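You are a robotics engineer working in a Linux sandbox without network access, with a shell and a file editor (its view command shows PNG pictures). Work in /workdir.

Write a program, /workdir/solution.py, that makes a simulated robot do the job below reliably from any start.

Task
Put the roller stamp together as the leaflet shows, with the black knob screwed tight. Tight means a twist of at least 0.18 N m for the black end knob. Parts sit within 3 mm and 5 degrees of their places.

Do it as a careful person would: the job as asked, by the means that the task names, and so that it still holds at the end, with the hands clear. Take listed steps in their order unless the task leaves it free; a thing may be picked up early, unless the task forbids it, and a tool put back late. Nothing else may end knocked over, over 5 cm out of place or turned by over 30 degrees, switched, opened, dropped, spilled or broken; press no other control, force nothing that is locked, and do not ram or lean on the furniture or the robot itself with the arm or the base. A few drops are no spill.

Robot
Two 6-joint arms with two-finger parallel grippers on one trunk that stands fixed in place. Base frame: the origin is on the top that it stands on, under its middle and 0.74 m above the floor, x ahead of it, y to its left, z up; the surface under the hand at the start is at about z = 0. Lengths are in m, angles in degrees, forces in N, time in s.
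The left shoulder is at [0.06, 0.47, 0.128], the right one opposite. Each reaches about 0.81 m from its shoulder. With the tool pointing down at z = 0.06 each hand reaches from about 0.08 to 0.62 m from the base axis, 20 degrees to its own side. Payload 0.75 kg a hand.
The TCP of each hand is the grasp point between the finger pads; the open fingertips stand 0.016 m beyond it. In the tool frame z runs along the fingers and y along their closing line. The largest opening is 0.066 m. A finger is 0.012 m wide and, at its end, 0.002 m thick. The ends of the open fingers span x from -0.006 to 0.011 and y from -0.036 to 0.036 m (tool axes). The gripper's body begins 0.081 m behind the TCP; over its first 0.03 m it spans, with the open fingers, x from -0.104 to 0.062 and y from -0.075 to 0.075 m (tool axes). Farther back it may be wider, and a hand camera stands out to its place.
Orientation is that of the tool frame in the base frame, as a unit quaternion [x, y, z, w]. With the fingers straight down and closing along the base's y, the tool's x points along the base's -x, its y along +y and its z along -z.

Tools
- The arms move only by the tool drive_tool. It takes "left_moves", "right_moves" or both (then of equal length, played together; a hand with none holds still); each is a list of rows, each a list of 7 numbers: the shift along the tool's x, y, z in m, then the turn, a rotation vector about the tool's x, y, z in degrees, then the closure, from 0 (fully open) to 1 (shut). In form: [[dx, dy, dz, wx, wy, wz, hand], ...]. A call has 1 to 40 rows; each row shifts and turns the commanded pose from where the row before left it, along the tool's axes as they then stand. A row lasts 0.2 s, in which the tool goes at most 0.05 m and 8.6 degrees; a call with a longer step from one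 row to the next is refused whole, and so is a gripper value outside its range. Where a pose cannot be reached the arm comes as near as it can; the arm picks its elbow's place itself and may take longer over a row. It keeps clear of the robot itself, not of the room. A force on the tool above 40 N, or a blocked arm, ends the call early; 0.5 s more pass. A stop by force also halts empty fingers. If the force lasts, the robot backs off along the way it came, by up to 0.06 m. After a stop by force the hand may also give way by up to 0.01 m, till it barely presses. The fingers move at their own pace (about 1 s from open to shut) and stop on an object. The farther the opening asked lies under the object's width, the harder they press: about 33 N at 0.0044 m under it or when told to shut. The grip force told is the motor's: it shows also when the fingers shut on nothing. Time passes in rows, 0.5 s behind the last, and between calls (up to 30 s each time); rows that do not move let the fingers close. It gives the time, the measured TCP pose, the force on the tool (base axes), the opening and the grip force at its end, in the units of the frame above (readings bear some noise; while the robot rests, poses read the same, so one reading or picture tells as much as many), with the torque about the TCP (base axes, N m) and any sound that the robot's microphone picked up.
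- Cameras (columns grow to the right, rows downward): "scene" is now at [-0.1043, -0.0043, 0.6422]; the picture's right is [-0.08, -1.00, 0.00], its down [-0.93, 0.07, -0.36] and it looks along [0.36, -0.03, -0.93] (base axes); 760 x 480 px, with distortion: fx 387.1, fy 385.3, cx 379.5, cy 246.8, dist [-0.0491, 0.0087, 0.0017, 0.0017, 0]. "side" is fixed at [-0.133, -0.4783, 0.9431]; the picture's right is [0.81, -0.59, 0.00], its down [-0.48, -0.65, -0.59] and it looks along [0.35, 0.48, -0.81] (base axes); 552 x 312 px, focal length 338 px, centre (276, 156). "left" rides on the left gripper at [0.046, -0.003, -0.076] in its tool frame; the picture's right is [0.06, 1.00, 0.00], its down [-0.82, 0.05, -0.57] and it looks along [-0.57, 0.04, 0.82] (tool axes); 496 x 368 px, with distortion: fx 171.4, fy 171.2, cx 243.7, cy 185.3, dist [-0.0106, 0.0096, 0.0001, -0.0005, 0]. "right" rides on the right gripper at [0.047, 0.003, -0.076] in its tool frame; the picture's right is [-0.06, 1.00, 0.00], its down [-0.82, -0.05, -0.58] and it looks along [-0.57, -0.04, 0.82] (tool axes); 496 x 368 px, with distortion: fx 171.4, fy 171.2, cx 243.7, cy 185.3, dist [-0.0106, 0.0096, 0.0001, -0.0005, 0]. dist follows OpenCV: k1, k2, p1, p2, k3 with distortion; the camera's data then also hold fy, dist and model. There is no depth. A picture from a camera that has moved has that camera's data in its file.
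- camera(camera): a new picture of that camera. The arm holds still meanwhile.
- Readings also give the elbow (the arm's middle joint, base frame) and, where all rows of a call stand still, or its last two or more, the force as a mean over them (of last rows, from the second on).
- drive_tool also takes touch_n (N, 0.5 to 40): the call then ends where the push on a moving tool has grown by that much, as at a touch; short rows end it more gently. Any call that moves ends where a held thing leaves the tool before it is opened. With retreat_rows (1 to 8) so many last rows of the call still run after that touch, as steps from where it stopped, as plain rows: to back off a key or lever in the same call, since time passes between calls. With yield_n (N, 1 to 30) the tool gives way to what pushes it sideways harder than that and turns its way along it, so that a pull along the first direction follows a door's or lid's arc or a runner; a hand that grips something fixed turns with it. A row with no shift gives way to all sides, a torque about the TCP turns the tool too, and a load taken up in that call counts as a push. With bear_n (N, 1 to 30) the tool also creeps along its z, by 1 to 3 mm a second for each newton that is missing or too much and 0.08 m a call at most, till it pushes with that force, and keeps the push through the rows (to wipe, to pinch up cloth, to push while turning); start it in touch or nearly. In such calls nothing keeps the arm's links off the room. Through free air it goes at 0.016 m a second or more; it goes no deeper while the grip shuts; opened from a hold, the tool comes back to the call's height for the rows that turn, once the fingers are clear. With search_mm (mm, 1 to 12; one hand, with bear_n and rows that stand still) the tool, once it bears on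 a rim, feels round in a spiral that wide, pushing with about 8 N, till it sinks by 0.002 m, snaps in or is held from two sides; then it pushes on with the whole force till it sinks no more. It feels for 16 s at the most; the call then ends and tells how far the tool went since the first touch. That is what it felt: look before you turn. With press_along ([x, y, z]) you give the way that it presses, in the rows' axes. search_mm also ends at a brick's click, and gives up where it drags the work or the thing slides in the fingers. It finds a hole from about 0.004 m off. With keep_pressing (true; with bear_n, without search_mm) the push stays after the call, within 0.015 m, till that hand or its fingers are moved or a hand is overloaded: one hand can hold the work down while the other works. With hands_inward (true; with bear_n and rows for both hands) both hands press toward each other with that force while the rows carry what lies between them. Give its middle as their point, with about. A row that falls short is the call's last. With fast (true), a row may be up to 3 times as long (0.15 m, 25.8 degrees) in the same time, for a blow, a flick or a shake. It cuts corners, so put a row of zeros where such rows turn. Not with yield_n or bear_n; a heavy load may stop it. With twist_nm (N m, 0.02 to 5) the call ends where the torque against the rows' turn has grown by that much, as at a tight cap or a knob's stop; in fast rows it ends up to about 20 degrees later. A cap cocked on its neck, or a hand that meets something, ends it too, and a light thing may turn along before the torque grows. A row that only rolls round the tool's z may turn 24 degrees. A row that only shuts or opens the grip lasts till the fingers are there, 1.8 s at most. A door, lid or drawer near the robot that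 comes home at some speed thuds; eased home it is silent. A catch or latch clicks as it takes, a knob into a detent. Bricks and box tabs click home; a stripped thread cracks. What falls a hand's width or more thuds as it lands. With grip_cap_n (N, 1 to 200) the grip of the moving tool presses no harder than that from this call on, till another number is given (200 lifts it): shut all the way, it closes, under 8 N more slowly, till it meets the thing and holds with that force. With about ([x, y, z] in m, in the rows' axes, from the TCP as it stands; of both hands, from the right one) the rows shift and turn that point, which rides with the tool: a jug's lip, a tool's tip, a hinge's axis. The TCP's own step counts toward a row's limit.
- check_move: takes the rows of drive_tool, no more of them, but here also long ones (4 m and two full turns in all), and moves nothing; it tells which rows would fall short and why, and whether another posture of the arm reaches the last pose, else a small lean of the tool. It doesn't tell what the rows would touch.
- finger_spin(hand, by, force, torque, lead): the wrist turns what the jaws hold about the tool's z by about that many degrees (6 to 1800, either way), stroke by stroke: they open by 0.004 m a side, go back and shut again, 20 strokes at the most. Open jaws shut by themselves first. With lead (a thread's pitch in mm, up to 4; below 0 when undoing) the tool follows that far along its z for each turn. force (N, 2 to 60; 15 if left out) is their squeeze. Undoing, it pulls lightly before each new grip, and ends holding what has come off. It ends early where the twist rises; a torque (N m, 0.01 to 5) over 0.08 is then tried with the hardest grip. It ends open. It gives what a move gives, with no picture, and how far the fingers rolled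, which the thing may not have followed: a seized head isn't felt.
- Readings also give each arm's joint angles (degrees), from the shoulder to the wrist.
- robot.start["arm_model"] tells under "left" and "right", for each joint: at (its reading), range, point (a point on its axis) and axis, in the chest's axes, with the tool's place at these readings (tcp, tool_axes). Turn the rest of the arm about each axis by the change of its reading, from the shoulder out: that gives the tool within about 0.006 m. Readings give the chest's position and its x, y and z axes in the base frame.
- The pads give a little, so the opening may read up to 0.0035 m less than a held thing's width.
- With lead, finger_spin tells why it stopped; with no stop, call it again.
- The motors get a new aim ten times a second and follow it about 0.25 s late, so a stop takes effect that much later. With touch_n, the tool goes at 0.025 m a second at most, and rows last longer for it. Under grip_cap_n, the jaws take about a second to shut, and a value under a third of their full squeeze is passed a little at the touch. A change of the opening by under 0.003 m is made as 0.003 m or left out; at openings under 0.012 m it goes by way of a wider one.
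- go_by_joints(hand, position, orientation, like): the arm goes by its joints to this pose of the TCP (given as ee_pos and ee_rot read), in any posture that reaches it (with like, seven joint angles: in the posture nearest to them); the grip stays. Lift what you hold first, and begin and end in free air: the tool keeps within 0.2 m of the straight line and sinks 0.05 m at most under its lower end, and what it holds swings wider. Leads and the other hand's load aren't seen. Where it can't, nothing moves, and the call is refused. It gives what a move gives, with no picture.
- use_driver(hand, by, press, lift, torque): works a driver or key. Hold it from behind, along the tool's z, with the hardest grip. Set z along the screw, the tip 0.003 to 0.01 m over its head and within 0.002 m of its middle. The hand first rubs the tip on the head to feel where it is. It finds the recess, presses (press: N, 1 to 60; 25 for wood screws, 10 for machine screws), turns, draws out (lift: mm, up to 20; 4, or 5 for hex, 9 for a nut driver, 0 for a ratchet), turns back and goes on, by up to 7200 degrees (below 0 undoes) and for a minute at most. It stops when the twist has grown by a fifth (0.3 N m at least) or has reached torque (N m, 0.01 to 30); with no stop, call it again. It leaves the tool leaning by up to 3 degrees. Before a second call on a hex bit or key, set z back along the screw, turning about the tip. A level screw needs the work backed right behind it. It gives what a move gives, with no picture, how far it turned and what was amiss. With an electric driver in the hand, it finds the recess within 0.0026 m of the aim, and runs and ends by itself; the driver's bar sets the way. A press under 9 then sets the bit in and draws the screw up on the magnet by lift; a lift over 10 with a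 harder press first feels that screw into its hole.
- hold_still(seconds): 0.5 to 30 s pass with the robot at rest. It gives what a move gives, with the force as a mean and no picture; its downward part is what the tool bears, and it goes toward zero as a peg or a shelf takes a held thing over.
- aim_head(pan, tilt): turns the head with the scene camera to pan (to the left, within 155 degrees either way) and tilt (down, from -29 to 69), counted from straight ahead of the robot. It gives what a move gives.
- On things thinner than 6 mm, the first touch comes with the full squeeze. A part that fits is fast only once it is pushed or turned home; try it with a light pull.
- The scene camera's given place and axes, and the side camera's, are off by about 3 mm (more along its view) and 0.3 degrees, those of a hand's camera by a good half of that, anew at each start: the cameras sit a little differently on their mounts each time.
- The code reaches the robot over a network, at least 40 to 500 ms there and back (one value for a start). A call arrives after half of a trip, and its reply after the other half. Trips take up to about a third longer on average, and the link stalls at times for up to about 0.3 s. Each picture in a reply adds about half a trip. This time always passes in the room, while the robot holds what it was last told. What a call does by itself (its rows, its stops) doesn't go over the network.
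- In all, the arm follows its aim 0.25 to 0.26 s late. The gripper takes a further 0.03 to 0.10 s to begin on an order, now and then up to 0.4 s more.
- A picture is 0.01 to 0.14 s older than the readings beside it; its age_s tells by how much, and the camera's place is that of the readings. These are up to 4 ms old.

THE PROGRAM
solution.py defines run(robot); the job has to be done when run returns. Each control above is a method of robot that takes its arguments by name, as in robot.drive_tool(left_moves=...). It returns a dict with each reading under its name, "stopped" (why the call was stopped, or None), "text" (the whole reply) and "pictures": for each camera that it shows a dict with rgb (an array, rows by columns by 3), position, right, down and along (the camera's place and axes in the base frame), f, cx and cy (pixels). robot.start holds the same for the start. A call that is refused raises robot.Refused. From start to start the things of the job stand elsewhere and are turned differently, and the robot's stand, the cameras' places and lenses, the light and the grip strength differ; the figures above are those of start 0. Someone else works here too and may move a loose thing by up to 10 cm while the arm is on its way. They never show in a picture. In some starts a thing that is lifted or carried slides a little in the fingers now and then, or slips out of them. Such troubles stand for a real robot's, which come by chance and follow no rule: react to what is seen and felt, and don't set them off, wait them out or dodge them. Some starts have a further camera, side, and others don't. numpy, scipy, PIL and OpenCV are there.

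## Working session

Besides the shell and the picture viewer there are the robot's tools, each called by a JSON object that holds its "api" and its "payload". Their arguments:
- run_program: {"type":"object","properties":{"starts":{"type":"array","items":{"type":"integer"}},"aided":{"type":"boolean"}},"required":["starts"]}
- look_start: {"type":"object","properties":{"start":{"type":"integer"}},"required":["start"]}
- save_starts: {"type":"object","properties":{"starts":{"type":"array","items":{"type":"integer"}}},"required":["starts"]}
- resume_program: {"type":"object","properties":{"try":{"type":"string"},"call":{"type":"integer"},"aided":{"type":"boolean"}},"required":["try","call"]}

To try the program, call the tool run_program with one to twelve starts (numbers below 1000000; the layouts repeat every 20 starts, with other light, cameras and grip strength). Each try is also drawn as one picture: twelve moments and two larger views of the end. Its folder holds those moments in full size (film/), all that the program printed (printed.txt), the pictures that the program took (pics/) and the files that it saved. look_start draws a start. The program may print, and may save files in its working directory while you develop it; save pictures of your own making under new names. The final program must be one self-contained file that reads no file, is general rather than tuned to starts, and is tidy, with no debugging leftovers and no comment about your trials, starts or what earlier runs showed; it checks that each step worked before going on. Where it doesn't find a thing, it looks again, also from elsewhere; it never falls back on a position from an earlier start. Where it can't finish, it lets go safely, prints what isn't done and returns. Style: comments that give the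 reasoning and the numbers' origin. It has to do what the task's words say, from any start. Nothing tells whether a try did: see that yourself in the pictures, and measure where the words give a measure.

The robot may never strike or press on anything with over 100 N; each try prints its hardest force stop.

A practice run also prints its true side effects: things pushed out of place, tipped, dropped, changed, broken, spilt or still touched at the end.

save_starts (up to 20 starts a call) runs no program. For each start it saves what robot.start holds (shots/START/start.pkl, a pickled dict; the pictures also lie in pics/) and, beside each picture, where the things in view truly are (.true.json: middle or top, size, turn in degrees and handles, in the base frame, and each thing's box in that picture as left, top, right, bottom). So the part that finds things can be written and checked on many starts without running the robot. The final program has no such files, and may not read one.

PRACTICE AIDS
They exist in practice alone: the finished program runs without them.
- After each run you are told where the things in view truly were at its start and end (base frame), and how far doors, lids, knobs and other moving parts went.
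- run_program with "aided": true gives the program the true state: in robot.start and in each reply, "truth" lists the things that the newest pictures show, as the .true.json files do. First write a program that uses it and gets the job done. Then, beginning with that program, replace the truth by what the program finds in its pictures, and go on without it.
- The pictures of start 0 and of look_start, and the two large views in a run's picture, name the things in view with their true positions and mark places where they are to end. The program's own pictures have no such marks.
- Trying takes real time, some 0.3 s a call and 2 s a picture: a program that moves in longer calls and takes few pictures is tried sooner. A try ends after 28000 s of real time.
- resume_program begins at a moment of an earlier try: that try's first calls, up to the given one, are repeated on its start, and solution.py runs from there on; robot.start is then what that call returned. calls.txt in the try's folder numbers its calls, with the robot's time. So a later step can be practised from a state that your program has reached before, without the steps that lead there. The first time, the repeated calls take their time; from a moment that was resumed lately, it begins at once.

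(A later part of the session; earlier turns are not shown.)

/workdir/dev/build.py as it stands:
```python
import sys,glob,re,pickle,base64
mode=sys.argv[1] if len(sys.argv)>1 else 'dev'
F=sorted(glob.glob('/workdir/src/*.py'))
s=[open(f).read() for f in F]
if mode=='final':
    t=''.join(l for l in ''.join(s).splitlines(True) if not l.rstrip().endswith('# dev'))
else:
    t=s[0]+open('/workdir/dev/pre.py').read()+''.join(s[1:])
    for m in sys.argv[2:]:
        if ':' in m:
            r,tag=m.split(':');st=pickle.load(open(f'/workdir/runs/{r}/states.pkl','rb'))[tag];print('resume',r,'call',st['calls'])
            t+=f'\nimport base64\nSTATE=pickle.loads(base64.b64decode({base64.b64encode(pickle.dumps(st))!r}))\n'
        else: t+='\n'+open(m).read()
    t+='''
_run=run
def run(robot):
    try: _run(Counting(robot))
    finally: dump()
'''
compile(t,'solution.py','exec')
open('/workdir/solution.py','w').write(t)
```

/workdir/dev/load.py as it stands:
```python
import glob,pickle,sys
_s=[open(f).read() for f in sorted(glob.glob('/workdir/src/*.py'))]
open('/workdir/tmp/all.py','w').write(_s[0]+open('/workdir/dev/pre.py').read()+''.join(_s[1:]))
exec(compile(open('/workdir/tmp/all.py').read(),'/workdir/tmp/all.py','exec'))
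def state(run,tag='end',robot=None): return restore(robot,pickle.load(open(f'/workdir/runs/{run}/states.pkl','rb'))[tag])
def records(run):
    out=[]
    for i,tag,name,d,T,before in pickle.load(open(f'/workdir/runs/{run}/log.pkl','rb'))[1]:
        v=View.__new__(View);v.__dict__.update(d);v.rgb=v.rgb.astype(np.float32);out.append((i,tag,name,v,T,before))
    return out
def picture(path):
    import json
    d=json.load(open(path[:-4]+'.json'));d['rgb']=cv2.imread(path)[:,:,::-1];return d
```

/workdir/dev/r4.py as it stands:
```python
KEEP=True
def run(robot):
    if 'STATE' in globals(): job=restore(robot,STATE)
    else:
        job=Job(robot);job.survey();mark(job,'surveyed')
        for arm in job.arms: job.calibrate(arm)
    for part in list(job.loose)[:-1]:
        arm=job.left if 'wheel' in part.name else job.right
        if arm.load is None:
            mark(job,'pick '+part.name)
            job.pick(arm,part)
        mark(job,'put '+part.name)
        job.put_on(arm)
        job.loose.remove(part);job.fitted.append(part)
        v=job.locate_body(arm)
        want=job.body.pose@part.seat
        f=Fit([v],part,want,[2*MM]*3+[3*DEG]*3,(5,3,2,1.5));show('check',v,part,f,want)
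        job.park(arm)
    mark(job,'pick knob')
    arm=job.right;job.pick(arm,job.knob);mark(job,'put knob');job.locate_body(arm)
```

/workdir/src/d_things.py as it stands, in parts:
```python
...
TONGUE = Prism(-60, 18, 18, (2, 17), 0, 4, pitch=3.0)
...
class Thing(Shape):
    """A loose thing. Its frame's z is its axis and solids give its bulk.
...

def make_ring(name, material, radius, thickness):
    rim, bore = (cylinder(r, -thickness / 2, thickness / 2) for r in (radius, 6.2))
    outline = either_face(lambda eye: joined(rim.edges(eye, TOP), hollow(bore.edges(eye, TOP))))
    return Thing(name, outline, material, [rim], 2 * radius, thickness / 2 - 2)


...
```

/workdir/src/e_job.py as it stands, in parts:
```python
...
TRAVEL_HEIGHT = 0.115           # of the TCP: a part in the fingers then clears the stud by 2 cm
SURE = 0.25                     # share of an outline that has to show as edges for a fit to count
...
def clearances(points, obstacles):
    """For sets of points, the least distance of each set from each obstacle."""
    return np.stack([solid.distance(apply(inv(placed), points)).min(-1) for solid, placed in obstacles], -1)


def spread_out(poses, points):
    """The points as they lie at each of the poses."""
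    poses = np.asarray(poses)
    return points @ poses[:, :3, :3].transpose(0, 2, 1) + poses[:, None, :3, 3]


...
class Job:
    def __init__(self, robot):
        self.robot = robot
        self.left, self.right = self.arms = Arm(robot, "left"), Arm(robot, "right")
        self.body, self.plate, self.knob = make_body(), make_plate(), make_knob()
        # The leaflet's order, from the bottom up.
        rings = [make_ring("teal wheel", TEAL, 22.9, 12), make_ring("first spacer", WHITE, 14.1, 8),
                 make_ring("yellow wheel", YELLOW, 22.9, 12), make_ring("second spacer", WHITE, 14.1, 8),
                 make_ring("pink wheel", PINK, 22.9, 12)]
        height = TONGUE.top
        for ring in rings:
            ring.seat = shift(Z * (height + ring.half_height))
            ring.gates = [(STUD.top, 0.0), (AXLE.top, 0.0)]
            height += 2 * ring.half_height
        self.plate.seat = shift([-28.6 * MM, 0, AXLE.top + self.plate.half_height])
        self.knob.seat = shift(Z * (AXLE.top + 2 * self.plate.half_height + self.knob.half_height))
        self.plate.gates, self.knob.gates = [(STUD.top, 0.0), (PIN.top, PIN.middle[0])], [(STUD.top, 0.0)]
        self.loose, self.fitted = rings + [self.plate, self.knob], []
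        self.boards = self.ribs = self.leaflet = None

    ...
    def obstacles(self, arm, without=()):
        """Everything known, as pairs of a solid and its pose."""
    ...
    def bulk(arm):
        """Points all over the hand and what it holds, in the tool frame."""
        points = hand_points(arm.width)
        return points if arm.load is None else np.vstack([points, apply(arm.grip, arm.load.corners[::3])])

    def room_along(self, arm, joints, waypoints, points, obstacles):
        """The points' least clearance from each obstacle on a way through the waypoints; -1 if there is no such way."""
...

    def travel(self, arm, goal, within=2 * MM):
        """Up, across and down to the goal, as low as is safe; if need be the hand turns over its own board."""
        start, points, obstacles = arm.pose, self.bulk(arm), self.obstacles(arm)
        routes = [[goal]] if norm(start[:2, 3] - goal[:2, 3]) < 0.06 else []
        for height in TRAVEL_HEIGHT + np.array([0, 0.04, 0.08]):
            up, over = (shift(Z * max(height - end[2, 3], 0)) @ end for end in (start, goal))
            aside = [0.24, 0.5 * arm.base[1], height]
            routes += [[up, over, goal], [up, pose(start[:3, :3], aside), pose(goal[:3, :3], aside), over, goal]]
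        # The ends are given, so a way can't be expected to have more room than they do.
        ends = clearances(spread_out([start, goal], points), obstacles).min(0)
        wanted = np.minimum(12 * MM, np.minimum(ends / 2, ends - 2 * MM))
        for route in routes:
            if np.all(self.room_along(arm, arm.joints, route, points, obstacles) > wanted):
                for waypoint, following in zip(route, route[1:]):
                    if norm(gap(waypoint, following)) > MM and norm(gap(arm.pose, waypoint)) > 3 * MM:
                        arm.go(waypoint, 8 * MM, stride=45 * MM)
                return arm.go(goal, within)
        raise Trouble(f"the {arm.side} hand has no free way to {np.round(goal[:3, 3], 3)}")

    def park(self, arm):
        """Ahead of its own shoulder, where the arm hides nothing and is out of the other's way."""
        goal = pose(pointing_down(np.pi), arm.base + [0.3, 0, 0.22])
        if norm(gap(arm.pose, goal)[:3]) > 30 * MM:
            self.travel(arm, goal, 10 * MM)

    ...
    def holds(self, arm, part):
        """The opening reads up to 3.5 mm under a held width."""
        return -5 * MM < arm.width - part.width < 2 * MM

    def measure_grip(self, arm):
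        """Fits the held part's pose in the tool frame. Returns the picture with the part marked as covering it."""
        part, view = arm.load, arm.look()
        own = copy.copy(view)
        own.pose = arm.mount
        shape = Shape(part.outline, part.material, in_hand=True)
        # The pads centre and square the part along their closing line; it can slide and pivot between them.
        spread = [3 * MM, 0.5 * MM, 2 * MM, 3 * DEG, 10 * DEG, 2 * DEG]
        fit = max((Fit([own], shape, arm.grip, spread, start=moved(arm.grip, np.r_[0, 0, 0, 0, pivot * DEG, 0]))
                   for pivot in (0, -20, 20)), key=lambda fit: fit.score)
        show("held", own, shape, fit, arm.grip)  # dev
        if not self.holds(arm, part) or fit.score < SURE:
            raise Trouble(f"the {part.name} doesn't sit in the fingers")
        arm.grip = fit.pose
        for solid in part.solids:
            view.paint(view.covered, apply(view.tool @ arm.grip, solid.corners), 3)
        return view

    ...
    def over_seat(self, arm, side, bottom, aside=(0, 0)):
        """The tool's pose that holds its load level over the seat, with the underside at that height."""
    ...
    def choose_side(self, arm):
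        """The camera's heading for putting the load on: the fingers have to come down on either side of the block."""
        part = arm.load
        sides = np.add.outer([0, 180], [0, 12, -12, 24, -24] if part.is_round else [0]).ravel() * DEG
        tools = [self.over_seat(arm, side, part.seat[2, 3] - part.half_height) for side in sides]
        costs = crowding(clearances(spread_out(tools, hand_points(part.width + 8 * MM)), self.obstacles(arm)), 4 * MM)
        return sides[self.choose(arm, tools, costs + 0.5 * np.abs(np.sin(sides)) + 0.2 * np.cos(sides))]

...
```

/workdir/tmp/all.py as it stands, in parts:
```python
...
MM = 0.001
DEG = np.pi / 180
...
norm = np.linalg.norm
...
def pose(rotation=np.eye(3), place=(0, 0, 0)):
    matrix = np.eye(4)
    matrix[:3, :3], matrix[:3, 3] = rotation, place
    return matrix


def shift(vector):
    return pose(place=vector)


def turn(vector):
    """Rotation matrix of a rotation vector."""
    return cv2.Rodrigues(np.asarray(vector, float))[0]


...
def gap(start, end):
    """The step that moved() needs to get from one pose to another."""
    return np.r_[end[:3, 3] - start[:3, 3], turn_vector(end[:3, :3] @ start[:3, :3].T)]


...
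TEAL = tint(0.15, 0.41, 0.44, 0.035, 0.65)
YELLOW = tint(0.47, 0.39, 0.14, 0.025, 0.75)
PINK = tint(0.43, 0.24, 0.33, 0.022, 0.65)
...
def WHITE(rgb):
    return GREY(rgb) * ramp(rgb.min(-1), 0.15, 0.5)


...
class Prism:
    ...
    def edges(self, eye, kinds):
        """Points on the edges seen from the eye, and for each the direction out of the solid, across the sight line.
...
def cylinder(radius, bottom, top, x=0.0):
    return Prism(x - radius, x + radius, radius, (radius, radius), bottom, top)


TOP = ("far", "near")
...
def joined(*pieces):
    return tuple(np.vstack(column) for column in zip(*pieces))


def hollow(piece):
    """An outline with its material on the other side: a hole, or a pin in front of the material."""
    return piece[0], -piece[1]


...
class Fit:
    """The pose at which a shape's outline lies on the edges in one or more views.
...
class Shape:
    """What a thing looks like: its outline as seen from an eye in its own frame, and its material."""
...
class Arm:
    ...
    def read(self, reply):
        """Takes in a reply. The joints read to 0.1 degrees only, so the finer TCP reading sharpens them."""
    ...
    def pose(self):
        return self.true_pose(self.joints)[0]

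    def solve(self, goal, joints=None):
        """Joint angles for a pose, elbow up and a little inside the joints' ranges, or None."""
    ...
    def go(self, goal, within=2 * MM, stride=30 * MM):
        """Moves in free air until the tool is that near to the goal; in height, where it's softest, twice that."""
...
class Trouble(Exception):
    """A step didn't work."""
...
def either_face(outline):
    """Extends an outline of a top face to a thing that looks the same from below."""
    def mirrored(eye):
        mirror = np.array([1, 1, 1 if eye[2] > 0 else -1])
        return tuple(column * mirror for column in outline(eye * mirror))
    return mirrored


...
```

```bash
cd /workdir; cut -c1-210 runs/013_start1/printed.txt | head -100
```

```text
#### mark put teal wheel call 71 time 0
  [0] held  score 0.55 n 120 at [ 4.17  0.04 13.51] tilt 179.5 | moved [ 0.01 -0.02  0.35  0.05 -0.33 -0.  ]
  [1] body body score 0.53 n 101 at [152.52  27.72   0.67] tilt 0.1 | err [2.55 2.65 0.67] true tilt 0 yaw err 0.5 | moved [-1.14 -0.88  0.67  0.04 -0.06  0.91] | [0.35 0.41 0.58 0.19 0.19 0.34]
  [2] body body score 0.53 n 101 at [152.59  27.63   0.64] tilt 0.1 | err [2.63 2.57 0.64] true tilt 0 yaw err 0.6 | moved [ 0.07 -0.09 -0.03 -0.    0.    0.09] | [0.34 0.4  0.58 0.19 0.19 0.32]
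  [3] held  score 0.49 n 120 at [ 4.13  0.04 13.72] tilt 180.0 | moved [-0.04  0.    0.21  0.03 -0.5  -0.  ]
  [4] body body score 0.30 n 39 at [152.49  27.58  -0.1 ] tilt 0.0 | err [ 2.52  2.52 -0.1 ] true tilt 0 yaw err 0.6 | moved [-0.1  -0.05 -0.73 -0.03  0.05 -0.02] | [0.34 0.38 0.9  0.19 0.19 0.28]
   peck 0 gate 72.0 aside [0. 0.] from [ 0.2  0.1 76.2  0.1  0.2] to [-0.  -0.2 67.2 -0.1  0.1] [-0.5, -1.5, 3.1]
  [5] held  score 0.48 n 120 at [ 4.13  0.05 13.58] tilt 179.4 | moved [-0.    0.01 -0.14  0.18  0.54 -0.  ]
   seen [ 0.6 -0.1 67.3  0.5  0.6] 67.33436435815351
  [6] held  score 0.50 n 120 at [ 4.03  0.06 13.63] tilt 179.2 | moved [-0.1   0.01  0.06  0.04  0.26 -0.  ]
  [7] body body score 0.31 n 38 at [152.41  27.55  -0.01] tilt 0.0 | err [ 2.44  2.48 -0.01] true tilt 0 yaw err 0.6 | moved [-0.08 -0.03  0.09 -0.   -0.   -0.03] | [0.31 0.37 0.84 0.19 0.19 0.28]
   peck 0 gate 57.0 aside [0. 0.] from [-0.3  0.2 60.2  0.2  0.2] to [-0.5  0.4 52.2 -0.1 -0.2] [-0.2, -0.9, 2.7]
  [8] held  score 0.51 n 120 at [ 3.99  0.05 13.72] tilt 179.3 | moved [-0.04 -0.01  0.09 -0.16 -0.05  0.  ]
   seen [ 0.5  0.3 51.9  0.1 -0.3] 51.91898118581119
   down [-1.2 -0.1  4.2 -0.2 -0. ] [-0.5, -0.9, 6.2]
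  [9] body body score 0.53 n 106 at [152.4   28.87   0.49] tilt 0.1 | err [2.44 3.8  0.49] true tilt 0 yaw err -0.2 | moved [-0.    1.32  0.5   0.04 -0.02 -0.79] | [0.44 0.41 0.64 0.19 0.19 0.33]
  [10] body body score 0.53 n 106 at [152.38  28.9    0.49] tilt 0.1 | err [2.41 3.84 0.49] true tilt 0 yaw err -0.2 | moved [-0.03  0.03 -0.   -0.    0.   -0.04] | [0.43 0.4  0.64 0.19 0.19 0.31]
  [11] check teal wheel score 0.50 n 116 at [153.17  28.48   9.93] tilt 0.6 | err [ 3.17  3.48 -0.07] true tilt 0 | moved [ 0.79 -0.41 -0.56  0.42 -0.28 -0.  ]
#### mark pick first spacer call 96 time 176.9
   find first spacer [(1.89, [297.0, -254.0])]
  [12] first first spacer score 0.81 n 84 at [ 299.59 -254.8    12.57] tilt 2.7 | err [ 2.59 -0.8  -0.43] true tilt 0
  [13] second first spacer score 0.77 n 168 at [ 299.28 -254.76   12.63] tilt 1.4 | err [ 2.28 -0.76 -0.37] true tilt 0
   grip: cost 0.64 tilt 1 open 0.0412 in hand 0
  [14] approach first spacer score 0.76 n 252 at [ 299.7  -254.72   12.89] tilt 1.2 | err [ 2.7  -0.72 -0.11] true tilt 0 | moved [ 0.43  0.04  0.26 -0.35 -0.47 -0.01] | 0.75
  [15] approach first spacer score 0.73 n 252 at [ 299.65 -254.63   13.17] tilt 1.2 | err [ 2.65 -0.63  0.17] true tilt 0 | moved [-0.05  0.09  0.27 -0.05 -0.05 -0.  ] | 0.72
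  [16] approach first spacer score 0.74 n 252 at [ 299.7  -254.7    13.17] tilt 0.8 | err [ 2.7  -0.7   0.17] true tilt 0 | moved [ 0.05 -0.08  0.01 -0.23  0.63  0.01] | 0.75
   closed: width 27.0 force 24.1
  [17] held  score 0.47 n 84 at [ 3.27 -0.03 14.83] tilt 179.5 | moved [ 0.27 -0.03  0.53 -0.4  -0.3  -0.  ]
#### mark put first spacer call 114 time 203.8
  [18] held  score 0.43 n 84 at [ 3.38 -0.02 15.  ] tilt 178.7 | moved [ 0.11  0.01  0.17  0.21  1.57 -0.  ]
  [19] body body score 0.53 n 102 at [154.08  25.22  -0.16] tilt 0.0 | err [ 4.11  0.16 -0.16] true tilt 0 yaw err 0.2 | moved [ 1.7  -3.68 -0.65 -0.04  0.03  0.4 ] | [0.33 0.39 0.55 0.19 0.19 0.31]
  [20] body body score 0.54 n 102 at [154.19  25.08  -0.17] tilt 0.0 | err [ 4.22  0.02 -0.17] true tilt 0 yaw err 0.3 | moved [ 0.11 -0.14 -0.01 -0.   -0.    0.13] | [0.31 0.37 0.55 0.19 0.19 0.28]
  [21] held  score 0.28 n 84 at [ 3.14 -0.08 15.04] tilt 179.8 | moved [-0.24 -0.06  0.04 -0.03 -1.19 -0.  ]
  [22] body body score 0.42 n 100 at [153.86  25.42  -0.15] tilt 0.0 | err [ 3.89  0.36 -0.15] true tilt 0 yaw err 0.4 | moved [-0.33  0.34  0.02 -0.02 -0.02  0.1 ] | [0.52 0.46 0.62 0.19 0.2  0.24]
   peck 0 gate 72.0 aside [0. 0.] from [ 0.3  0.1 75.5  0.  -0.2] to [-0.4  0.2 65.7  0.1 -0. ] [0.1, 2.1, 2.4]
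  [23] held  score 0.34 n 84 at [ 3.08 -0.08 15.16] tilt 179.4 | moved [-0.07 -0.    0.12  0.19 -0.66  0.  ]
   seen [-0.4  0.4 65.4  0.8 -0.2] 65.39416166374181
  [24] held  score 0.36 n 84 at [ 3.06 -0.09 15.17] tilt 179.3 | moved [-0.01 -0.    0.01  0.13 -0.08  0.  ]
  [25] body body score 0.42 n 132 at [153.73  25.25  -0.26] tilt 0.0 | err [ 3.76  0.19 -0.26] true tilt 0 yaw err 0.4 | moved [-0.13 -0.17 -0.1   0.05  0.02 -0.02] | [0.46 0.4  0.55 0.19 0.19 0.21]
   peck 0 gate 57.0 aside [0. 0.] from [ 0.5 -0.3 59.7 -0.3 -0. ] to [ 0.6 -0.2 50.8 -0.2 -0.2] [0.8, 1.0, 3.0]
  [26] held  score 0.34 n 84 at [ 3.1  -0.11 15.13] tilt 179.1 | moved [ 0.03 -0.02 -0.04 -0.05 -0.2  -0.  ]
   seen [ 0.6 -0.2 50.9  0.  -0.1] 50.853437895744946
   down [ 0.4  0.4 15.7 -0.   0. ] [0.0, -0.7, 5.5]
  [27] body body score 0.51 n 92 at [153.09  24.24  -0.07] tilt 0.0 | err [ 2.61  0.81 -0.07] true tilt 0 yaw err -1.0 | moved [-0.64 -1.01  0.19 -0.03  0.01 -0.31] | [0.54 0.46 0.83 0.19 0.2  0.35]
  [28] body body score 0.50 n 92 at [153.09  24.24  -0.07] tilt 0.0 | err [ 2.61  0.82 -0.07] true tilt 0 yaw err -1.0 | moved [-0.    0.01  0.   -0.    0.   -0.  ] | [0.53 0.45 0.83 0.19 0.19 0.35]
  [29] check first spacer score 0.49 n 84 at [154.51  24.11  20.1 ] tilt 0.2 | err [4.51 1.11 0.1 ] true tilt 0 | moved [ 1.43 -0.13  0.16 -0.19 -0.11 -0.  ]
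#### mark pick yellow wheel call 139 time 244.9
   find yellow wheel [(0.93, [339.0, 299.0])]
  [30] first yellow wheel score 0.76 n 120 at [338.8  300.09  15.63] tilt 1.4 | err [1.8  4.09 0.63] true tilt 0
  [31] second yellow wheel score 0.72 n 240 at [338.09 300.4   15.58] tilt 1.0 | err [1.09 4.4  0.58] true tilt 0
   grip: cost 0.39 tilt 1 open 0.058800000000000005 in hand 0
  [32] approach yellow wheel score 0.71 n 360 at [338.06 300.43  15.34] tilt 1.0 | err [1.06 4.43 0.34] true tilt 0 | moved [-0.03  0.03 -0.24  0.05  0.12 -0.  ] | 0.7
  [33] approach yellow wheel score 0.68 n 360 at [338.09 300.71  15.54] tilt 0.8 | err [1.09 4.71 0.54] true tilt 0 | moved [ 0.03  0.28  0.21  0.1  -0.37  0.01] | 0.63
  [34] approach yellow wheel score 0.65 n 360 at [337.74 300.6   15.53] tilt 0.8 | err [0.74 4.6  0.53] true tilt 0 | moved [-0.34 -0.11 -0.01  0.08  0.09 -0.  ] | 0.62
   closed: width 42.4 force 23.1
  [35] held  score 0.55 n 120 at [ 2.65  0.05 12.18] tilt 179.5 | moved [-0.35  0.05 -0.12  0.33 -0.33  0.  ]
#### mark put yellow wheel call 158 time 271.9
  [36] held  score 0.39 n 120 at [ 2.9   0.05 12.31] tilt 177.9 | moved [ 0.24 -0.    0.12  0.93 -1.38  0.01]
  [37] body body score 0.58 n 93 at [152.98  27.17   0.34] tilt 0.0 | err [2.51 3.75 0.34] true tilt 0 yaw err 0.1 | moved [-0.1   2.93  0.41  0.02 -0.04  1.01] | [0.32 0.37 0.65 0.2  0.19 0.29]
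  [38] body body score 0.58 n 93 at [152.99  27.17   0.34] tilt 0.0 | err [2.51 3.74 0.34] true tilt 0 yaw err 0.1 | moved [ 0.01 -0.   -0.    0.    0.    0.01] | [0.31 0.36 0.65 0.2  0.19 0.29]
  [39] held  score 0.45 n 120 at [ 2.44 -0.03 12.43] tilt 178.7 | moved [-0.45 -0.08  0.13 -0.2   1.01 -0.  ]
  [40] body body score 0.53 n 90 at [152.98  26.95  -0.58] tilt 0.0 | err [ 2.51  3.53 -0.58] true tilt 0 yaw err 0.1 | moved [-0.01 -0.22 -0.92 -0.02  0.04  0.  ] | [0.49 0.47 0.55 0.19 0.19 0.23]
   peck 0 gate 72.0 aside [0. 0.] from [-0.  -0.4 75.4 -0.  -0. ] to [ 0.7  0.1 66.9  0.2 -0.1] [0.7, -1.4, 2.3]
  [41] held  score 0.45 n 120 at [ 2.46 -0.01 12.45] tilt 178.7 | moved [ 0.02  0.01  0.02 -0.14 -0.16 -0.  ]
   seen [ 0.7 -0.5 66.1  0.4  0.1] 66.06897941714128
  [42] held  score 0.47 n 120 at [ 2.46 -0.01 12.43] tilt 179.0 | moved [ 0.    0.   -0.02 -0.2   0.11 -0.  ]
  [43] body body score 0.51 n 103 at [153.2   26.99   0.19] tilt 0.0 | err [2.73 3.57 0.19] true tilt 0 yaw err 0.1 | moved [ 0.22  0.05  0.77  0.01 -0.02  0.02] | [0.48 0.46 0.49 0.19 0.19 0.22]
   peck 0 gate 57.0 aside [0. 0.] from [-0.6 -0.4 59.6  0.2  0. ] to [-0.1 -0.5 54.7 -0.2 -0.2] [-0.3, -1.0, 2.6]
  [44] held  score 0.49 n 120 at [ 2.38 -0.02 12.51] tilt 178.7 | moved [-0.08 -0.01  0.08  0.07 -0.29  0.  ]
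   seen [-0.2 -0.9 54.6  0.1 -0.3] 54.57269479430752
   down [-0.5  0.4 25.1 -0.2 -0.3] [-1.4, -0.1, 2.7]
  [45] body body score 0.60 n 99 at [153.24  26.6    0.34] tilt 0.0 | err [3.28 1.53 0.34] true tilt 0 yaw err 1.4 | moved [ 0.04 -0.4   0.15 -0.01 -0.01  0.35] | [0.37 0.48 0.75 0.19 0.19 0.31]
  [46] body body score 0.60 n 99 at [153.25  26.58   0.34] tilt 0.0 | err [3.28 1.52 0.34] true tilt 0 yaw err 1.4 | moved [ 0.01 -0.01  0.   -0.   -0.    0.01] | [0.36 0.47 0.75 0.19 0.19 0.31]
  [47] check yellow wheel score 0.54 n 120 at [152.86  26.47  30.12] tilt 1.3 | err [2.86 3.47 0.12] true tilt 0 | moved [-0.38 -0.12 -0.22  0.02  1.3   0.  ]
#### mark pick second spacer call 187 time 316.8
   find second spacer [(1.6, [275.0, -160.0])]
  [48] first second spacer score 0.69 n 84 at [ 276.86 -160.4     9.08] tilt 28.3 | err [ 2.86 -0.4  -0.92] true tilt 28
  [49] second second spacer score 0.70 n 168 at [ 276.58 -160.76    9.29] tilt 28.8 | err [ 2.58 -0.76 -0.71] true tilt 28
  [50] neighbour side plate score 0.57 n 117 at [ 205.4  -216.68   11.48] tilt 2.7 | err [ 4.4   0.32 -0.52] true tilt 0 yaw err -0.2
   grip: cost 0.81 tilt 29 open 0.0412 in hand 0
  [51] approach second spacer score 0.67 n 252 at [ 275.95 -161.21    8.84] tilt 29.1 | err [ 1.95 -1.21 -1.16] true tilt 28 | moved [-0.62 -0.44 -0.46 -0.27  0.73 -0.39] | 0.62
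  [52] approach second spacer score 0.63 n 252 at [ 275.78 -161.21    8.13] tilt 28.2 | err [ 1.78 -1.21 -1.87] true tilt 28 | moved [-0.18 -0.   -0.71  0.92  0.24 -0.18] | 0.57
  [53] approach second spacer score 0.58 n 252 at [ 275.6  -161.26    8.45] tilt 28.5 | err [ 1.6  -1.26 -1.55] true tilt 28 | moved [-0.17 -0.05  0.33 -0.26 -0.11  0.07] | 0.56
   closed: width 27.0 force 23.9
  [54] held  score 0.31 n 84 at [ 2.07 -0.12 14.01] tilt 179.5 | moved [-0.93 -0.12 -0.29  0.39  0.33 -0.  ]
#### mark put second spacer call 205 time 347.1
  [55] held  score 0.43 n 84 at [ 1.91 -0.16 14.06] tilt 179.2 | moved [-0.16 -0.04  0.05  0.44 -0.33 -0.  ]
  [56] body body score 0.51 n 122 at [155.11  23.81  -0.27] tilt 0.0 | err [ 5.15 -1.26 -0.27] true tilt 0 yaw err 0.9 | moved [ 1.86 -2.78 -0.61 -0.01  0.02 -0.58] | [0.31 0.36 0.61 0.19 0.19 0.28]
  [57] body body score 0.52 n 122 at [155.11  23.81  -0.26] tilt 0.0 | err [ 5.14 -1.26 -0.26] true tilt 0 yaw err 0.8 | moved [-0.   -0.    0.01 -0.   -0.   -0.01] | [0.31 0.36 0.61 0.19 0.19 0.27]
#### mark end call 209 time 352.9
Traceback (most recent call last):
  File "solution.py", line 1327, in run
    try: _run(Counting(robot))
         ~~~~^^^^^^^^^^^^^^^^^
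  File "solution.py", line 1313, in run
    job.put_on(arm)
```

View /workdir/runs/013_start1/fits0.jpg

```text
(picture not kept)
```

```bash
cd /workdir; python - <<'E'
exec(open('/workdir/dev/load.py').read())
job=state('013_start1');a=job.right
ra=job.room_along
def spy(arm,joints,route,points,obs):
    r=ra(arm,joints,route,points,obs);print(np.round(r/MM),[(w[:3,3]/MM).round() for w in route]);return r
job.room_along=spy
side=job.choose_side(a);print(side/DEG,a.joints/DEG,a.solve(job.over_seat(a,side,0.082))/DEG)
print(np.round(clearances(spread_out([a.pose,job.over_seat(a,side,0.082)],job.bulk(a)),job.obstacles(a))/MM))
job.travel(a,job.over_seat(a,side,0.082))
E
```

```text
204.0 [ 74.8   35.37  55.23   7.88  74.6  -27.16] [  79.82   30.61   69.81    0.54   78.9  -164.56]
[[118.  64. 217. 383. 218. 123. 254. 305. 355.  62. 115.  85.  76. 126. 258. 373. 383. 111. 107.  92.]
 [ 82.  20. 285. 267. 244. 131. 186. 262. 298.  32.  78.  26.  15. 158. 200. 288. 299.  66.  58.  46.]]
[ 82. -24. 217. 267. 218. 123. 186. 262. 298.  32.  78.  26.  15. 126. 200. 288. 298.  66.  58.  46.] [array([192.,  88., 140.]), array([154.,  22., 115.]), array([154.,  22., 100.])]
[ 82. -26. 217.  71. 137. 123.  84.  87.  95.  32.  78.  26.  15. 126.  81. 112. 123.  66.  58.  46.] [array([192.,  88., 140.]), array([ 240., -235.,  115.]), array([ 240., -235.,  115.]), array([154.,  22., 115.]), array([154.,  22., 100.])]
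[ 82. -24. 221. 267. 225. 131. 186. 262. 298.  32.  78.  26.  15. 139. 200. 288. 298.  66.  58.  46.] [array([192.,  88., 155.]), array([154.,  22., 155.]), array([154.,  22., 100.])]
[ 82. -26. 221.  83. 155. 131. 124. 124. 130.  32.  78.  26.  15. 139. 118. 142. 154.  66.  58.  46.] [array([192.,  88., 155.]), array([ 240., -235.,  155.]), array([ 240., -235.,  155.]), array([154.,  22., 155.]), array([154.,  22., 100.])]
[ 82. -24. 220. 267. 224. 131. 186. 262. 298.  32.  78.  26.  15. 138. 200. 288. 298.  66.  58.  46.] [array([192.,  88., 195.]), array([154.,  22., 195.]), array([154.,  22., 100.])]
[ 82. -26. 220. 107. 173. 131. 164. 163. 167.  32.  78.  26.  15. 138. 158. 176. 188.  66.  58.  46.] [array([192.,  88., 195.]), array([ 240., -235.,  195.]), array([ 240., -235.,  195.]), array([154.,  22., 195.]), array([154.,  22., 100.])]Traceback (most recent call last):
  File "<stdin>", line 9, in <module>
  File "/workdir/tmp/all.py", line 959, in travel
    raise Trouble(f"the {arm.side} hand has no free way to {np.round(goal[:3, 3], 3)}")
Trouble: the right hand has no free way to [0.15 0.02 0.1 ]
```

```bash
cd /workdir; python - <<'E'
p='src/e_job.py';s=open(p).read()
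a=s.index('    def travel(');b=s.index('    def park(')
s=s[:a]+'''    def routes(self, arm, goal):
        """Ways to the goal, the short ones first: up, across and down, if need be by a place where the hand can turn."""
        start = arm.pose
        if norm(start[:2, 3] - goal[:2, 3]) < 0.06:
            yield [goal]
        places = [np.array([x, y * np.sign(arm.base[1])]) for x in (0.2, 0.23, 0.28) for y in (-0.06, 0.04, 0.14, 0.24)]
        places.sort(key=lambda place: norm(place - start[:2, 3]) + norm(place - goal[:2, 3]))
        for height in TRAVEL_HEIGHT + np.array([0, 0.04, 0.08]):
            up, over = (shift(Z * max(height - end[2, 3], 0)) @ end for end in (start, goal))
            yield [up, over, goal]
            for place in places:
                yield [up, pose(start[:3, :3], [*place, height]), pose(goal[:3, :3], [*place, height]), over, goal]

    def travel(self, arm, goal, within=2 * MM):
        points, obstacles = self.bulk(arm), self.obstacles(arm)
        # The ends are given, so a way can't be expected to have more room than they do.
        ends = clearances(spread_out([arm.pose, goal], points), obstacles).min(0)
        wanted = np.minimum(12 * MM, np.minimum(ends / 2, ends - 2 * MM))
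        for route in self.routes(arm, goal):
            if np.all(self.room_along(arm, arm.joints, route, points, obstacles) > wanted):
                for waypoint, following in zip(route, route[1:]):
                    if norm(gap(waypoint, following)) > MM and norm(gap(arm.pose, waypoint)) > 3 * MM:
                        arm.go(waypoint, 8 * MM, stride=45 * MM)
                return arm.go(goal, within)
        raise Trouble(f"the {arm.side} hand has no free way to {np.round(goal[:3, 3], 3)}")

'''+s[b:]
open(p,'w').write(s)
E
python - <<'E'
exec(open('/workdir/dev/load.py').read())
job=state('013_start1');a=job.right
a.go=lambda *a,**k:print('go',a[0][:3,3])
t=time.time();side=job.choose_side(a);job.travel(a,job.over_seat(a,side,0.082));print(time.time()-t)
R=records('013_start1')
for foot in(0,1):
    rim, bore = (cylinder(r, -4, 4) for r in (14.1, 6.2))
    ol = either_face(lambda eye: joined(rim.edges(eye, TOP+(('foot',) if foot else ())), hollow(bore.edges(eye, TOP))))
    for i,tag,name,v,T,before in R:
        if tag=='held' and (16<i<27 or i>50):
            f=Fit([v],Shape(ol,WHITE,True),before,[3 * MM, 0.5 * MM, 2 * MM, 3 * DEG, 10 * DEG, 2 * DEG]);print(foot,i,round(f.score,2),f.pose[:3,3]/MM,f.pose[:2,2]/DEG)
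E
python dev/build.py dev dev/r4.py "013_start1:put second spacer"; tail -3 runs/013_start1/calls.txt
```

```text
go [0.2  0.06 0.12]
go [0.2  0.06 0.12]
go [0.15 0.02 0.12]
go [0.15 0.02 0.1 ]
0.08015298843383789
0 17 0.47 [ 3.27 -0.03 14.84] [ 0.31 -0.38]
0 18 0.43 [ 3.39 -0.02 14.99] [-1.31 -0.18]
0 21 0.28 [ 3.14 -0.08 15.05] [-0.05 -0.22]
0 23 0.34 [ 3.08 -0.08 15.15] [ 0.53 -0.03]
0 24 0.36 [ 3.07 -0.09 15.16] [0.66 0.1 ]
0 26 0.34 [ 3.1  -0.11 15.12] [0.84 0.04]
0 54 0.31 [ 2.08 -0.12 14.  ] [-0.32  0.4 ]
0 55 0.43 [ 1.91 -0.16 14.06] [-0.04  0.85]
1 17 0.51 [ 3.32 -0.05 14.76] [ 0.18 -0.07]
1 18 0.38 [ 3.2  -0.02 15.29] [-0.82 -0.07]
1 21 0.36 [ 3.31 -0.05 14.81] [-0.67 -0.28]
1 23 0.42 [ 3.32 -0.05 14.8 ] [-0.23 -0.1 ]
1 24 0.43 [ 3.34 -0.05 14.75] [-0.23  0.12]
1 26 0.41 [ 3.33 -0.07 14.77] [-0.02 -0.01]
1 54 0.37 [ 1.82 -0.1  14.27] [ 0.88 -0.14]
1 55 0.4 [ 1.78 -0.18 14.26] [0.43 0.96]
resume 013_start1 call 205
207 351.7 s drive_tool
208 352.9 s drive_tool
209 353.2 s camera
```

```bash
cd /workdir; python - <<'E'
exec(open('/workdir/dev/load.py').read())
R=records('013_start1')
for foot in(0,1):
  for mat,r,h,idx in((TEAL,22.9,6,(0,3,5,6,8)),(YELLOW,22.9,6,(30,31,32,34,35,36,39,41,44)),(WHITE,14.1,4,(12,13,14,16,48,49,53))):
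    rim, bore = (cylinder(x, -h, h) for x in (r, 6.2))
    ol = either_face(lambda eye: joined(rim.edges(eye, TOP+(('foot',) if foot else ())), hollow(bore.edges(eye, TOP))))
    for i,tag,name,v,T,before in R:
        if i in idx:
            f=Fit([v],Shape(ol,mat,tag=='held'),T,[3 * MM, 0.5 * MM, 2 * MM, 3 * DEG, 10 * DEG, 2 * DEG] if tag=='held' else [8*MM]*3+[25*DEG]*3);print(foot,i,tag,round(f.score,2),f.pose[:3,3]/MM,f.pose[:2,2]/DEG)
E
```

```text
0 0 held 0.55 [ 4.14  0.04 13.57] [-0.41 -0.  ]
0 3 held 0.49 [ 4.15  0.04 13.74] [0.14 0.05]
0 5 held 0.48 [ 4.14  0.06 13.55] [-0.58  0.26]
0 6 held 0.49 [ 4.03  0.06 13.63] [-0.8   0.24]
0 8 held 0.51 [ 3.99  0.05 13.73] [-0.72  0.08]
0 30 first 0.76 [338.81 300.08  15.6 ] [0.77 0.84]
0 31 second 0.71 [338.1  300.39  15.67] [-0.36  1.14]
0 32 approach 0.7 [338.02 300.45  15.39] [0.33 0.79]
0 34 approach 0.62 [337.7  300.64  15.49] [-0.32  0.74]
0 35 held 0.55 [ 2.66  0.05 12.17] [0.3  0.35]
0 36 held 0.39 [ 2.91  0.05 12.33] [1.84 1.44]
0 39 held 0.45 [ 2.42 -0.03 12.47] [0.75 1.01]
0 41 held 0.45 [ 2.45 -0.01 12.46] [0.88 0.89]
0 44 held 0.49 [ 2.37 -0.02 12.53] [1.07 0.81]
0 12 first 0.81 [ 299.65 -254.83   12.44] [ 0.32 -1.43]
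0 13 second 0.74 [ 299.29 -254.75   12.66] [-0.36 -1.46]
0 14 approach 0.75 [ 299.74 -254.56   13.45] [-0.84 -0.52]
0 16 approach 0.75 [ 299.69 -254.73   13.1 ] [ 0.32 -0.92]
0 48 first 0.69 [ 276.89 -160.35    8.84] [ 2.   26.97]
0 49 second 0.72 [ 276.38 -160.83    8.83] [ 1.74 26.93]
0 53 approach 0.56 [ 275.58 -161.25    8.78] [ 2.82 27.38]
1 0 held 0.5 [ 4.    0.04 13.74] [-0.2   0.12]
1 3 held 0.43 [ 3.93  0.04 13.9 ] [-0.08  0.05]
1 5 held 0.43 [ 3.97  0.06 13.71] [-0.63  0.23]
1 6 held 0.43 [ 3.96  0.07 13.75] [-0.59  0.2 ]
1 8 held 0.44 [ 3.95  0.05 13.8 ] [-0.59  0.04]
1 30 first 0.76 [338.81 300.08  15.6 ] [0.77 0.84]
1 31 second 0.56 [338.03 300.44  15.54] [-0.21  1.05]
1 32 approach 0.59 [337.93 300.49  15.15] [0.6  0.53]
1 34 approach 0.52 [337.63 300.69  15.37] [-0.15  0.62]
1 35 held 0.47 [ 2.57  0.05 12.31] [0.5  0.35]
1 36 held 0.34 [ 2.58  0.01 12.68] [1.94 0.99]
1 39 held 0.39 [ 2.38 -0.03 12.54] [0.86 1.01]
1 41 held 0.39 [ 2.39 -0.01 12.55] [1.04 0.89]
1 44 held 0.42 [ 2.39 -0.03 12.51] [1.04 0.85]
1 12 first 0.81 [ 299.73 -254.81   12.26] [-0.93 -1.65]
1 13 second 0.61 [ 299.15 -254.96   12.23] [-0.11 -0.75]
1 14 approach 0.64 [ 299.67 -255.1    12.28] [-0.34  1.34]
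1 16 approach 0.65 [ 299.67 -254.93   12.8 ] [ 0.34 -0.17]
1 48 first 0.62 [ 276.91 -160.3     8.6 ] [ 1.97 26.8 ]
1 49 second 0.59 [ 276.3  -160.84    8.67] [ 1.9  26.74]
1 53 approach 0.54 [ 275.61 -161.23    8.4 ] [ 2.64 26.81]
```

```bash
cd /workdir; python - <<'E'
p='src/d_things.py';s=open(p).read()
s=s.replace('''def make_ring(name, material, radius, thickness):
    rim, bore = (cylinder(r, -thickness / 2, thickness / 2) for r in (radius, 6.2))
    outline = either_face(lambda eye: joined(rim.edges(eye, TOP), hollow(bore.edges(eye, TOP))))
    return Thing(name, outline, material, [rim], 2 * radius, thickness / 2 - 2)
''','''def make_ring(name, material, radius, thickness, edges):
    rim, bore = (cylinder(r, -thickness / 2, thickness / 2) for r in (radius, 6.2))
    outline = either_face(lambda eye: joined(rim.edges(eye, edges), hollow(bore.edges(eye, TOP))))
    return Thing(name, outline, material, [rim], 2 * radius, thickness / 2 - 2)


def make_wheel(colour, material):
    """Only its top face counts: the stamps stand out over the lower rim."""
    return make_ring(colour + " wheel", material, 22.9, 12, TOP)


def make_spacer(which):
    return make_ring(which + " spacer", WHITE, 14.1, 8, TOP + ("foot",))
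''')
open(p,'w').write(s)
p='src/e_job.py';s=open(p).read()
a=s.index('        rings = [make_ring');b=s.index('        height = TONGUE.top')
s=s[:a]+'''        rings = [make_wheel("teal", TEAL), make_spacer("first"), make_wheel("yellow", YELLOW), make_spacer("second"),
                 make_wheel("pink", PINK)]
'''+s[b:]
s=s.replace("if not self.holds(arm, part) or fit.score < SURE:","if not self.holds(arm, part) or fit.score < 0.7 * SURE:")
open(p,'w').write(s)
E
python dev/build.py dev dev/r4.py "013_start1:put second spacer"
```

```text
resume 013_start1 call 205
```

{"api": "resume_program", "payload": {"try": "013_start1", "call": 205, "aided": true}}

```text
start 1: the program crashed; ended at 469 s after 72 calls; force stops 0; side effects: rs pink is still touched; picture: runs/014_start1/film.png
truly, at the start (base frame, m): roller stamp body middle [0.187, 0.054, 0.036], turned -142.0 degrees; teal dot wheel middle [0.203, 0.326, 0.014], turned -66.0 degrees; white spacer middle [0.274, -0.16, 0.01], turned 66.0 degrees; yellow star wheel middle [0.337, 0.296, 0.015], turned 105.0 degrees; white spacer middle [0.297, -0.254, 0.013], turned -113.0 degrees; pink heart wheel middle [0.217, 0.189, 0.015], turned -140.0 degrees; side plate middle [0.201, -0.217, 0.012], turned 59.0 degrees; black end knob middle [0.181, -0.332, 0.017], turned -66.0 degrees; spacer board middle [0.254, -0.256, 0.009], turned -94.0 degrees; roller stamp leaflet middle [0.519, -0.103, 0.133], turned -90.0 degrees; wheel board middle [0.262, 0.225, 0.005], turned -95.0 degrees
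truly, at the end (base frame, m): roller stamp body middle [0.189, 0.054, 0.036], turned -141.0 degrees; teal dot wheel middle [0.151, 0.024, 0.01], turned -106.0 degrees; white spacer middle [0.152, 0.024, 0.04], turned -134.0 degrees; yellow star wheel middle [0.151, 0.023, 0.03], turned 3.0 degrees; white spacer middle [0.152, 0.024, 0.02], turned 22.0 degrees; pink heart wheel middle [0.231, 0.03, 0.115], turned 32.0 degrees; side plate middle [0.201, -0.217, 0.012], turned 59.0 degrees; black end knob middle [0.181, -0.332, 0.017], turned -66.0 degrees; wheel board middle [0.262, 0.225, 0.005], turned -95.0 degrees; spacer board middle [0.254, -0.256, 0.009], turned -94.0 degrees; roller stamp leaflet middle [0.519, -0.103, 0.133], turned -90.0 degrees
 | moved [-0.11  0.27 -0.13  0.31 -0.03  0.  ] | 0.65
  [16] approach pink wheel score 0.65 n 360 at [264.97 213.22  15.74] tilt 0.3 | err [1.97 4.22 0.74] true tilt 0 | moved [-0.22  0.22  0.03  0.06 -0.01  0.  ] | 0.59
  [17] approach pink wheel score 0.61 n 360 at [264.88 213.12  15.75] tilt 0.6 | err [1.88 4.12 0.75] true tilt 0 | moved [-0.1  -0.1   0.   -0.45 -0.13 -0.  ] | 0.6
   closed: width 42.4 force 23.6
  [18] held  score 0.38 n 120 at [ 2.8   0.   13.03] tilt 179.4 | moved [-0.2   0.    0.73 -0.05 -0.64  0.  ]
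#### mark put pink wheel call 263 time 438.2
  [19] held  score 0.31 n 120 at [ 2.89  0.02 13.25] tilt 179.3 | moved [ 0.09  0.02  0.22  0.24 -0.06  0.  ]
  [20] body body score 0.11 n 96 at [273.65 111.2   -0.01] tilt 0.0 | err [121.17  86.78  -0.01] true tilt 0 yaw err -7.7 | moved [ 4.68  6.56 -0.01 -0.    0.    0.85] | [0.91 1.33 0.81 0.2  0.2  1.15]
   find pink wheel []
   find side plate [(0.93, [204.0, -215.0])]
   find knob [(0.83, [188.0, -334.0])]
  [21] held  score 0.51 n 120 at [ 2.71  0.04 13.37] tilt 179.7 | moved [-0.19  0.01  0.13 -0.33  0.46 -0.  ]
  [22] body body score 0.23 n 102 at [270.26 115.87  -0.15] tilt 0.0 | err [117.78  91.45  -0.15] true tilt 0 yaw err -3.3 | moved [ 1.61 10.75 -0.15 -0.   -0.01  4.96] | [0.64 0.74 0.79 0.2  0.2  0.65]
   find pink wheel []
   find side plate [(0.93, [204.0, -215.0])]
   find knob [(0.83, [188.0, -334.0])]
  [23] held  score 0.52 n 120 at [ 2.7   0.04 13.46] tilt 179.5 | moved [-0.01  0.    0.09 -0.07 -0.25 -0.  ]
  [24] body body score 0.24 n 102 at [269.88 116.47  -0.1 ] tilt 0.0 | err [117.4   92.05  -0.1 ] true tilt 0 yaw err -2.6 | moved [ 1.51 11.64 -0.1  -0.   -0.    5.81] | [0.52 0.62 0.72 0.2  0.2  0.58]
#### mark end call 277 time 468.4
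Traceback (most recent call last):
  File "solution.py", line 1342, in run
    try: _run(Counting(robot))
         ~~~~^^^^^^^^^^^^^^^^^
  File "solution.py", line 1328, in run
    job.put_on(arm)
    ~~~~~~~~~~^^^^^
  File "solution.py", line 1307, in put_on
    side = self.lower(arm)
  File "solution.py", line 1297, in lower
    self.locate_body(arm)
    ~~~~~~~~~~~~~~~~^^^^^
  File "solution.py", line 1241, in locate_body
    raise Trouble("the body isn't to be found")
<run_path>.Trouble: the body isn't to be found
```

```bash
cd /workdir; cut -c1-210 runs/014_start1/printed.txt | head -36; ls runs/014_start1/pics | grep scene.png
```

```text
#### mark put second spacer call 205 time 0
  [0] held  score 0.39 n 107 at [ 1.75 -0.18 14.28] tilt 178.7 | moved [-0.32 -0.06  0.28  0.81 -0.76  0.  ]
  [1] body body score 0.48 n 122 at [155.18  24.04  -0.41] tilt 0.0 | err [ 5.22 -1.02 -0.41] true tilt 0 yaw err 0.9 | moved [ 1.93 -2.54 -0.75 -0.01  0.02 -0.55] | [0.33 0.41 0.65 0.2  0.19 0.3 ]
  [2] body body score 0.48 n 122 at [155.18  24.03  -0.38] tilt 0.0 | err [ 5.22 -1.03 -0.38] true tilt 0 yaw err 0.9 | moved [ 0.   -0.01  0.02 -0.   -0.   -0.01] | [0.32 0.4  0.65 0.19 0.19 0.29]
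  [3] held  score 0.22 n 108 at [ 1.81 -0.1  14.44] tilt 178.3 | moved [0.06 0.08 0.15 0.05 1.65 0.  ]
  [4] body body score 0.27 n 51 at [154.51  24.66  -0.29] tilt 0.1 | err [ 4.54 -0.4  -0.29] true tilt 0 yaw err 1.1 | moved [-0.67  0.63  0.1  -0.05 -0.04  0.18] | [0.39 0.36 0.77 0.19 0.19 0.26]
   peck 0 gate 72.0 aside [0. 0.] from [-0.1 -0.4 75.4 -0.1  0. ] to [-0.3 -0.2 66.6  0.2 -0.3] [0.4, 1.1, 2.3]
  [5] held  score 0.24 n 108 at [ 1.83 -0.08 14.47] tilt 178.4 | moved [ 0.02  0.02  0.03  0.13 -0.4  -0.  ]
   seen [-0.5  0.3 66.5 -0.2 -0.3] 66.53124342806294
  [6] held  score 0.28 n 108 at [ 1.81 -0.12 14.47] tilt 178.4 | moved [-0.02 -0.04  0.    0.06 -0.16 -0.  ]
  [7] body body score 0.39 n 73 at [154.28  24.7   -0.26] tilt 0.0 | err [ 4.31 -0.37 -0.26] true tilt 0 yaw err 1.1 | moved [-0.23  0.04  0.03  0.07  0.06  0.04] | [0.33 0.33 0.68 0.18 0.18 0.27]
   peck 0 gate 57.0 aside [0. 0.] from [ 0.6 -0.5 60.2 -0.  -0.1] to [ 1.2  0.3 51.5 -0.3 -0.2] [-0.7, -3.1, 1.6]
  [8] held  score 0.25 n 108 at [ 1.79 -0.12 14.53] tilt 178.0 | moved [-0.02 -0.01  0.06  0.3   0.32 -0.  ]
   seen [ 0.7  0.5 51.3 -0.   0.3] 51.32438428835584
   down [-0.7 -0.1 36.9  0.1  0. ] [0.7, 0.4, 2.8]
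  [9] body body score 0.51 n 127 at [156.24  23.26  -0.63] tilt 0.1 | err [ 3.77 -1.16 -0.63] true tilt 0 yaw err 0.4 | moved [ 1.96 -1.44 -0.37 -0.01  0.03  0.35] | [0.3  0.36 0.65 0.18 0.18 0.24]
  [10] body body score 0.52 n 127 at [156.25  23.25  -0.63] tilt 0.0 | err [ 3.77 -1.17 -0.63] true tilt 0 yaw err 0.5 | moved [ 0.   -0.01 -0.   -0.   -0.    0.01] | [0.3  0.36 0.65 0.18 0.18 0.23]
  [11] check second spacer score 0.49 n 109 at [156.49  24.21  39.6 ] tilt 1.5 | err [ 4.49  0.21 -0.4 ] true tilt 0 | moved [ 0.21  0.97  0.23  0.39  1.45 -0.  ]
#### mark pick pink wheel call 237 time 398.2
   find pink wheel []
  [12] first pink wheel score 0.04 n 120 at [223.4  195.75  14.23] tilt 83.9 | err [-39.6  -13.25  -0.77] true tilt 0
   find pink wheel [(0.92, [269.0, 214.0])]
   find side plate [(0.94, [204.0, -215.0])]
   find knob [(0.83, [188.0, -334.0])]
   find pink wheel [(0.92, [269.0, 214.0])]
   find pink wheel [(0.93, [266.0, 211.0])]
  [13] first pink wheel score 0.79 n 120 at [265.44 212.49  16.1 ] tilt 0.2 | err [2.44 3.49 1.1 ] true tilt 0
  [14] second pink wheel score 0.75 n 240 at [265.3  212.73  15.84] tilt 0.4 | err [2.3  3.73 0.84] true tilt 0
   grip: cost 0.42 tilt 0 open 0.058800000000000005 in hand 0
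  [15] approach pink wheel score 0.71 n 360 at [265.19 213.    15.71] tilt 0.3 | err [2.19 4.   0.71] true tilt 0 | moved [-0.11  0.27 -0.13  0.31 -0.03  0.  ] | 0.65
  [16] approach pink wheel score 0.65 n 360 at [264.97 213.22  15.74] tilt 0.3 | err [1.97 4.22 0.74] true tilt 0 | moved [-0.22  0.22  0.03  0.06 -0.01  0.  ] | 0.59
  [17] approach pink wheel score 0.61 n 360 at [264.88 213.12  15.75] tilt 0.6 | err [1.88 4.12 0.75] true tilt 0 | moved [-0.1  -0.1   0.   -0.45 -0.13 -0.  ] | 0.6
   closed: width 42.4 force 23.6
  [18] held  score 0.38 n 120 at [ 2.8   0.   13.03] tilt 179.4 | moved [-0.2   0.    0.73 -0.05 -0.64  0.  ]
#### mark put pink wheel call 263 time 438.2
  [19] held  score 0.31 n 120 at [ 2.89  0.02 13.25] tilt 179.3 | moved [ 0.09  0.02  0.22  0.24 -0.06  0.  ]
284_scene.png
310_scene.png
315_scene.png
```

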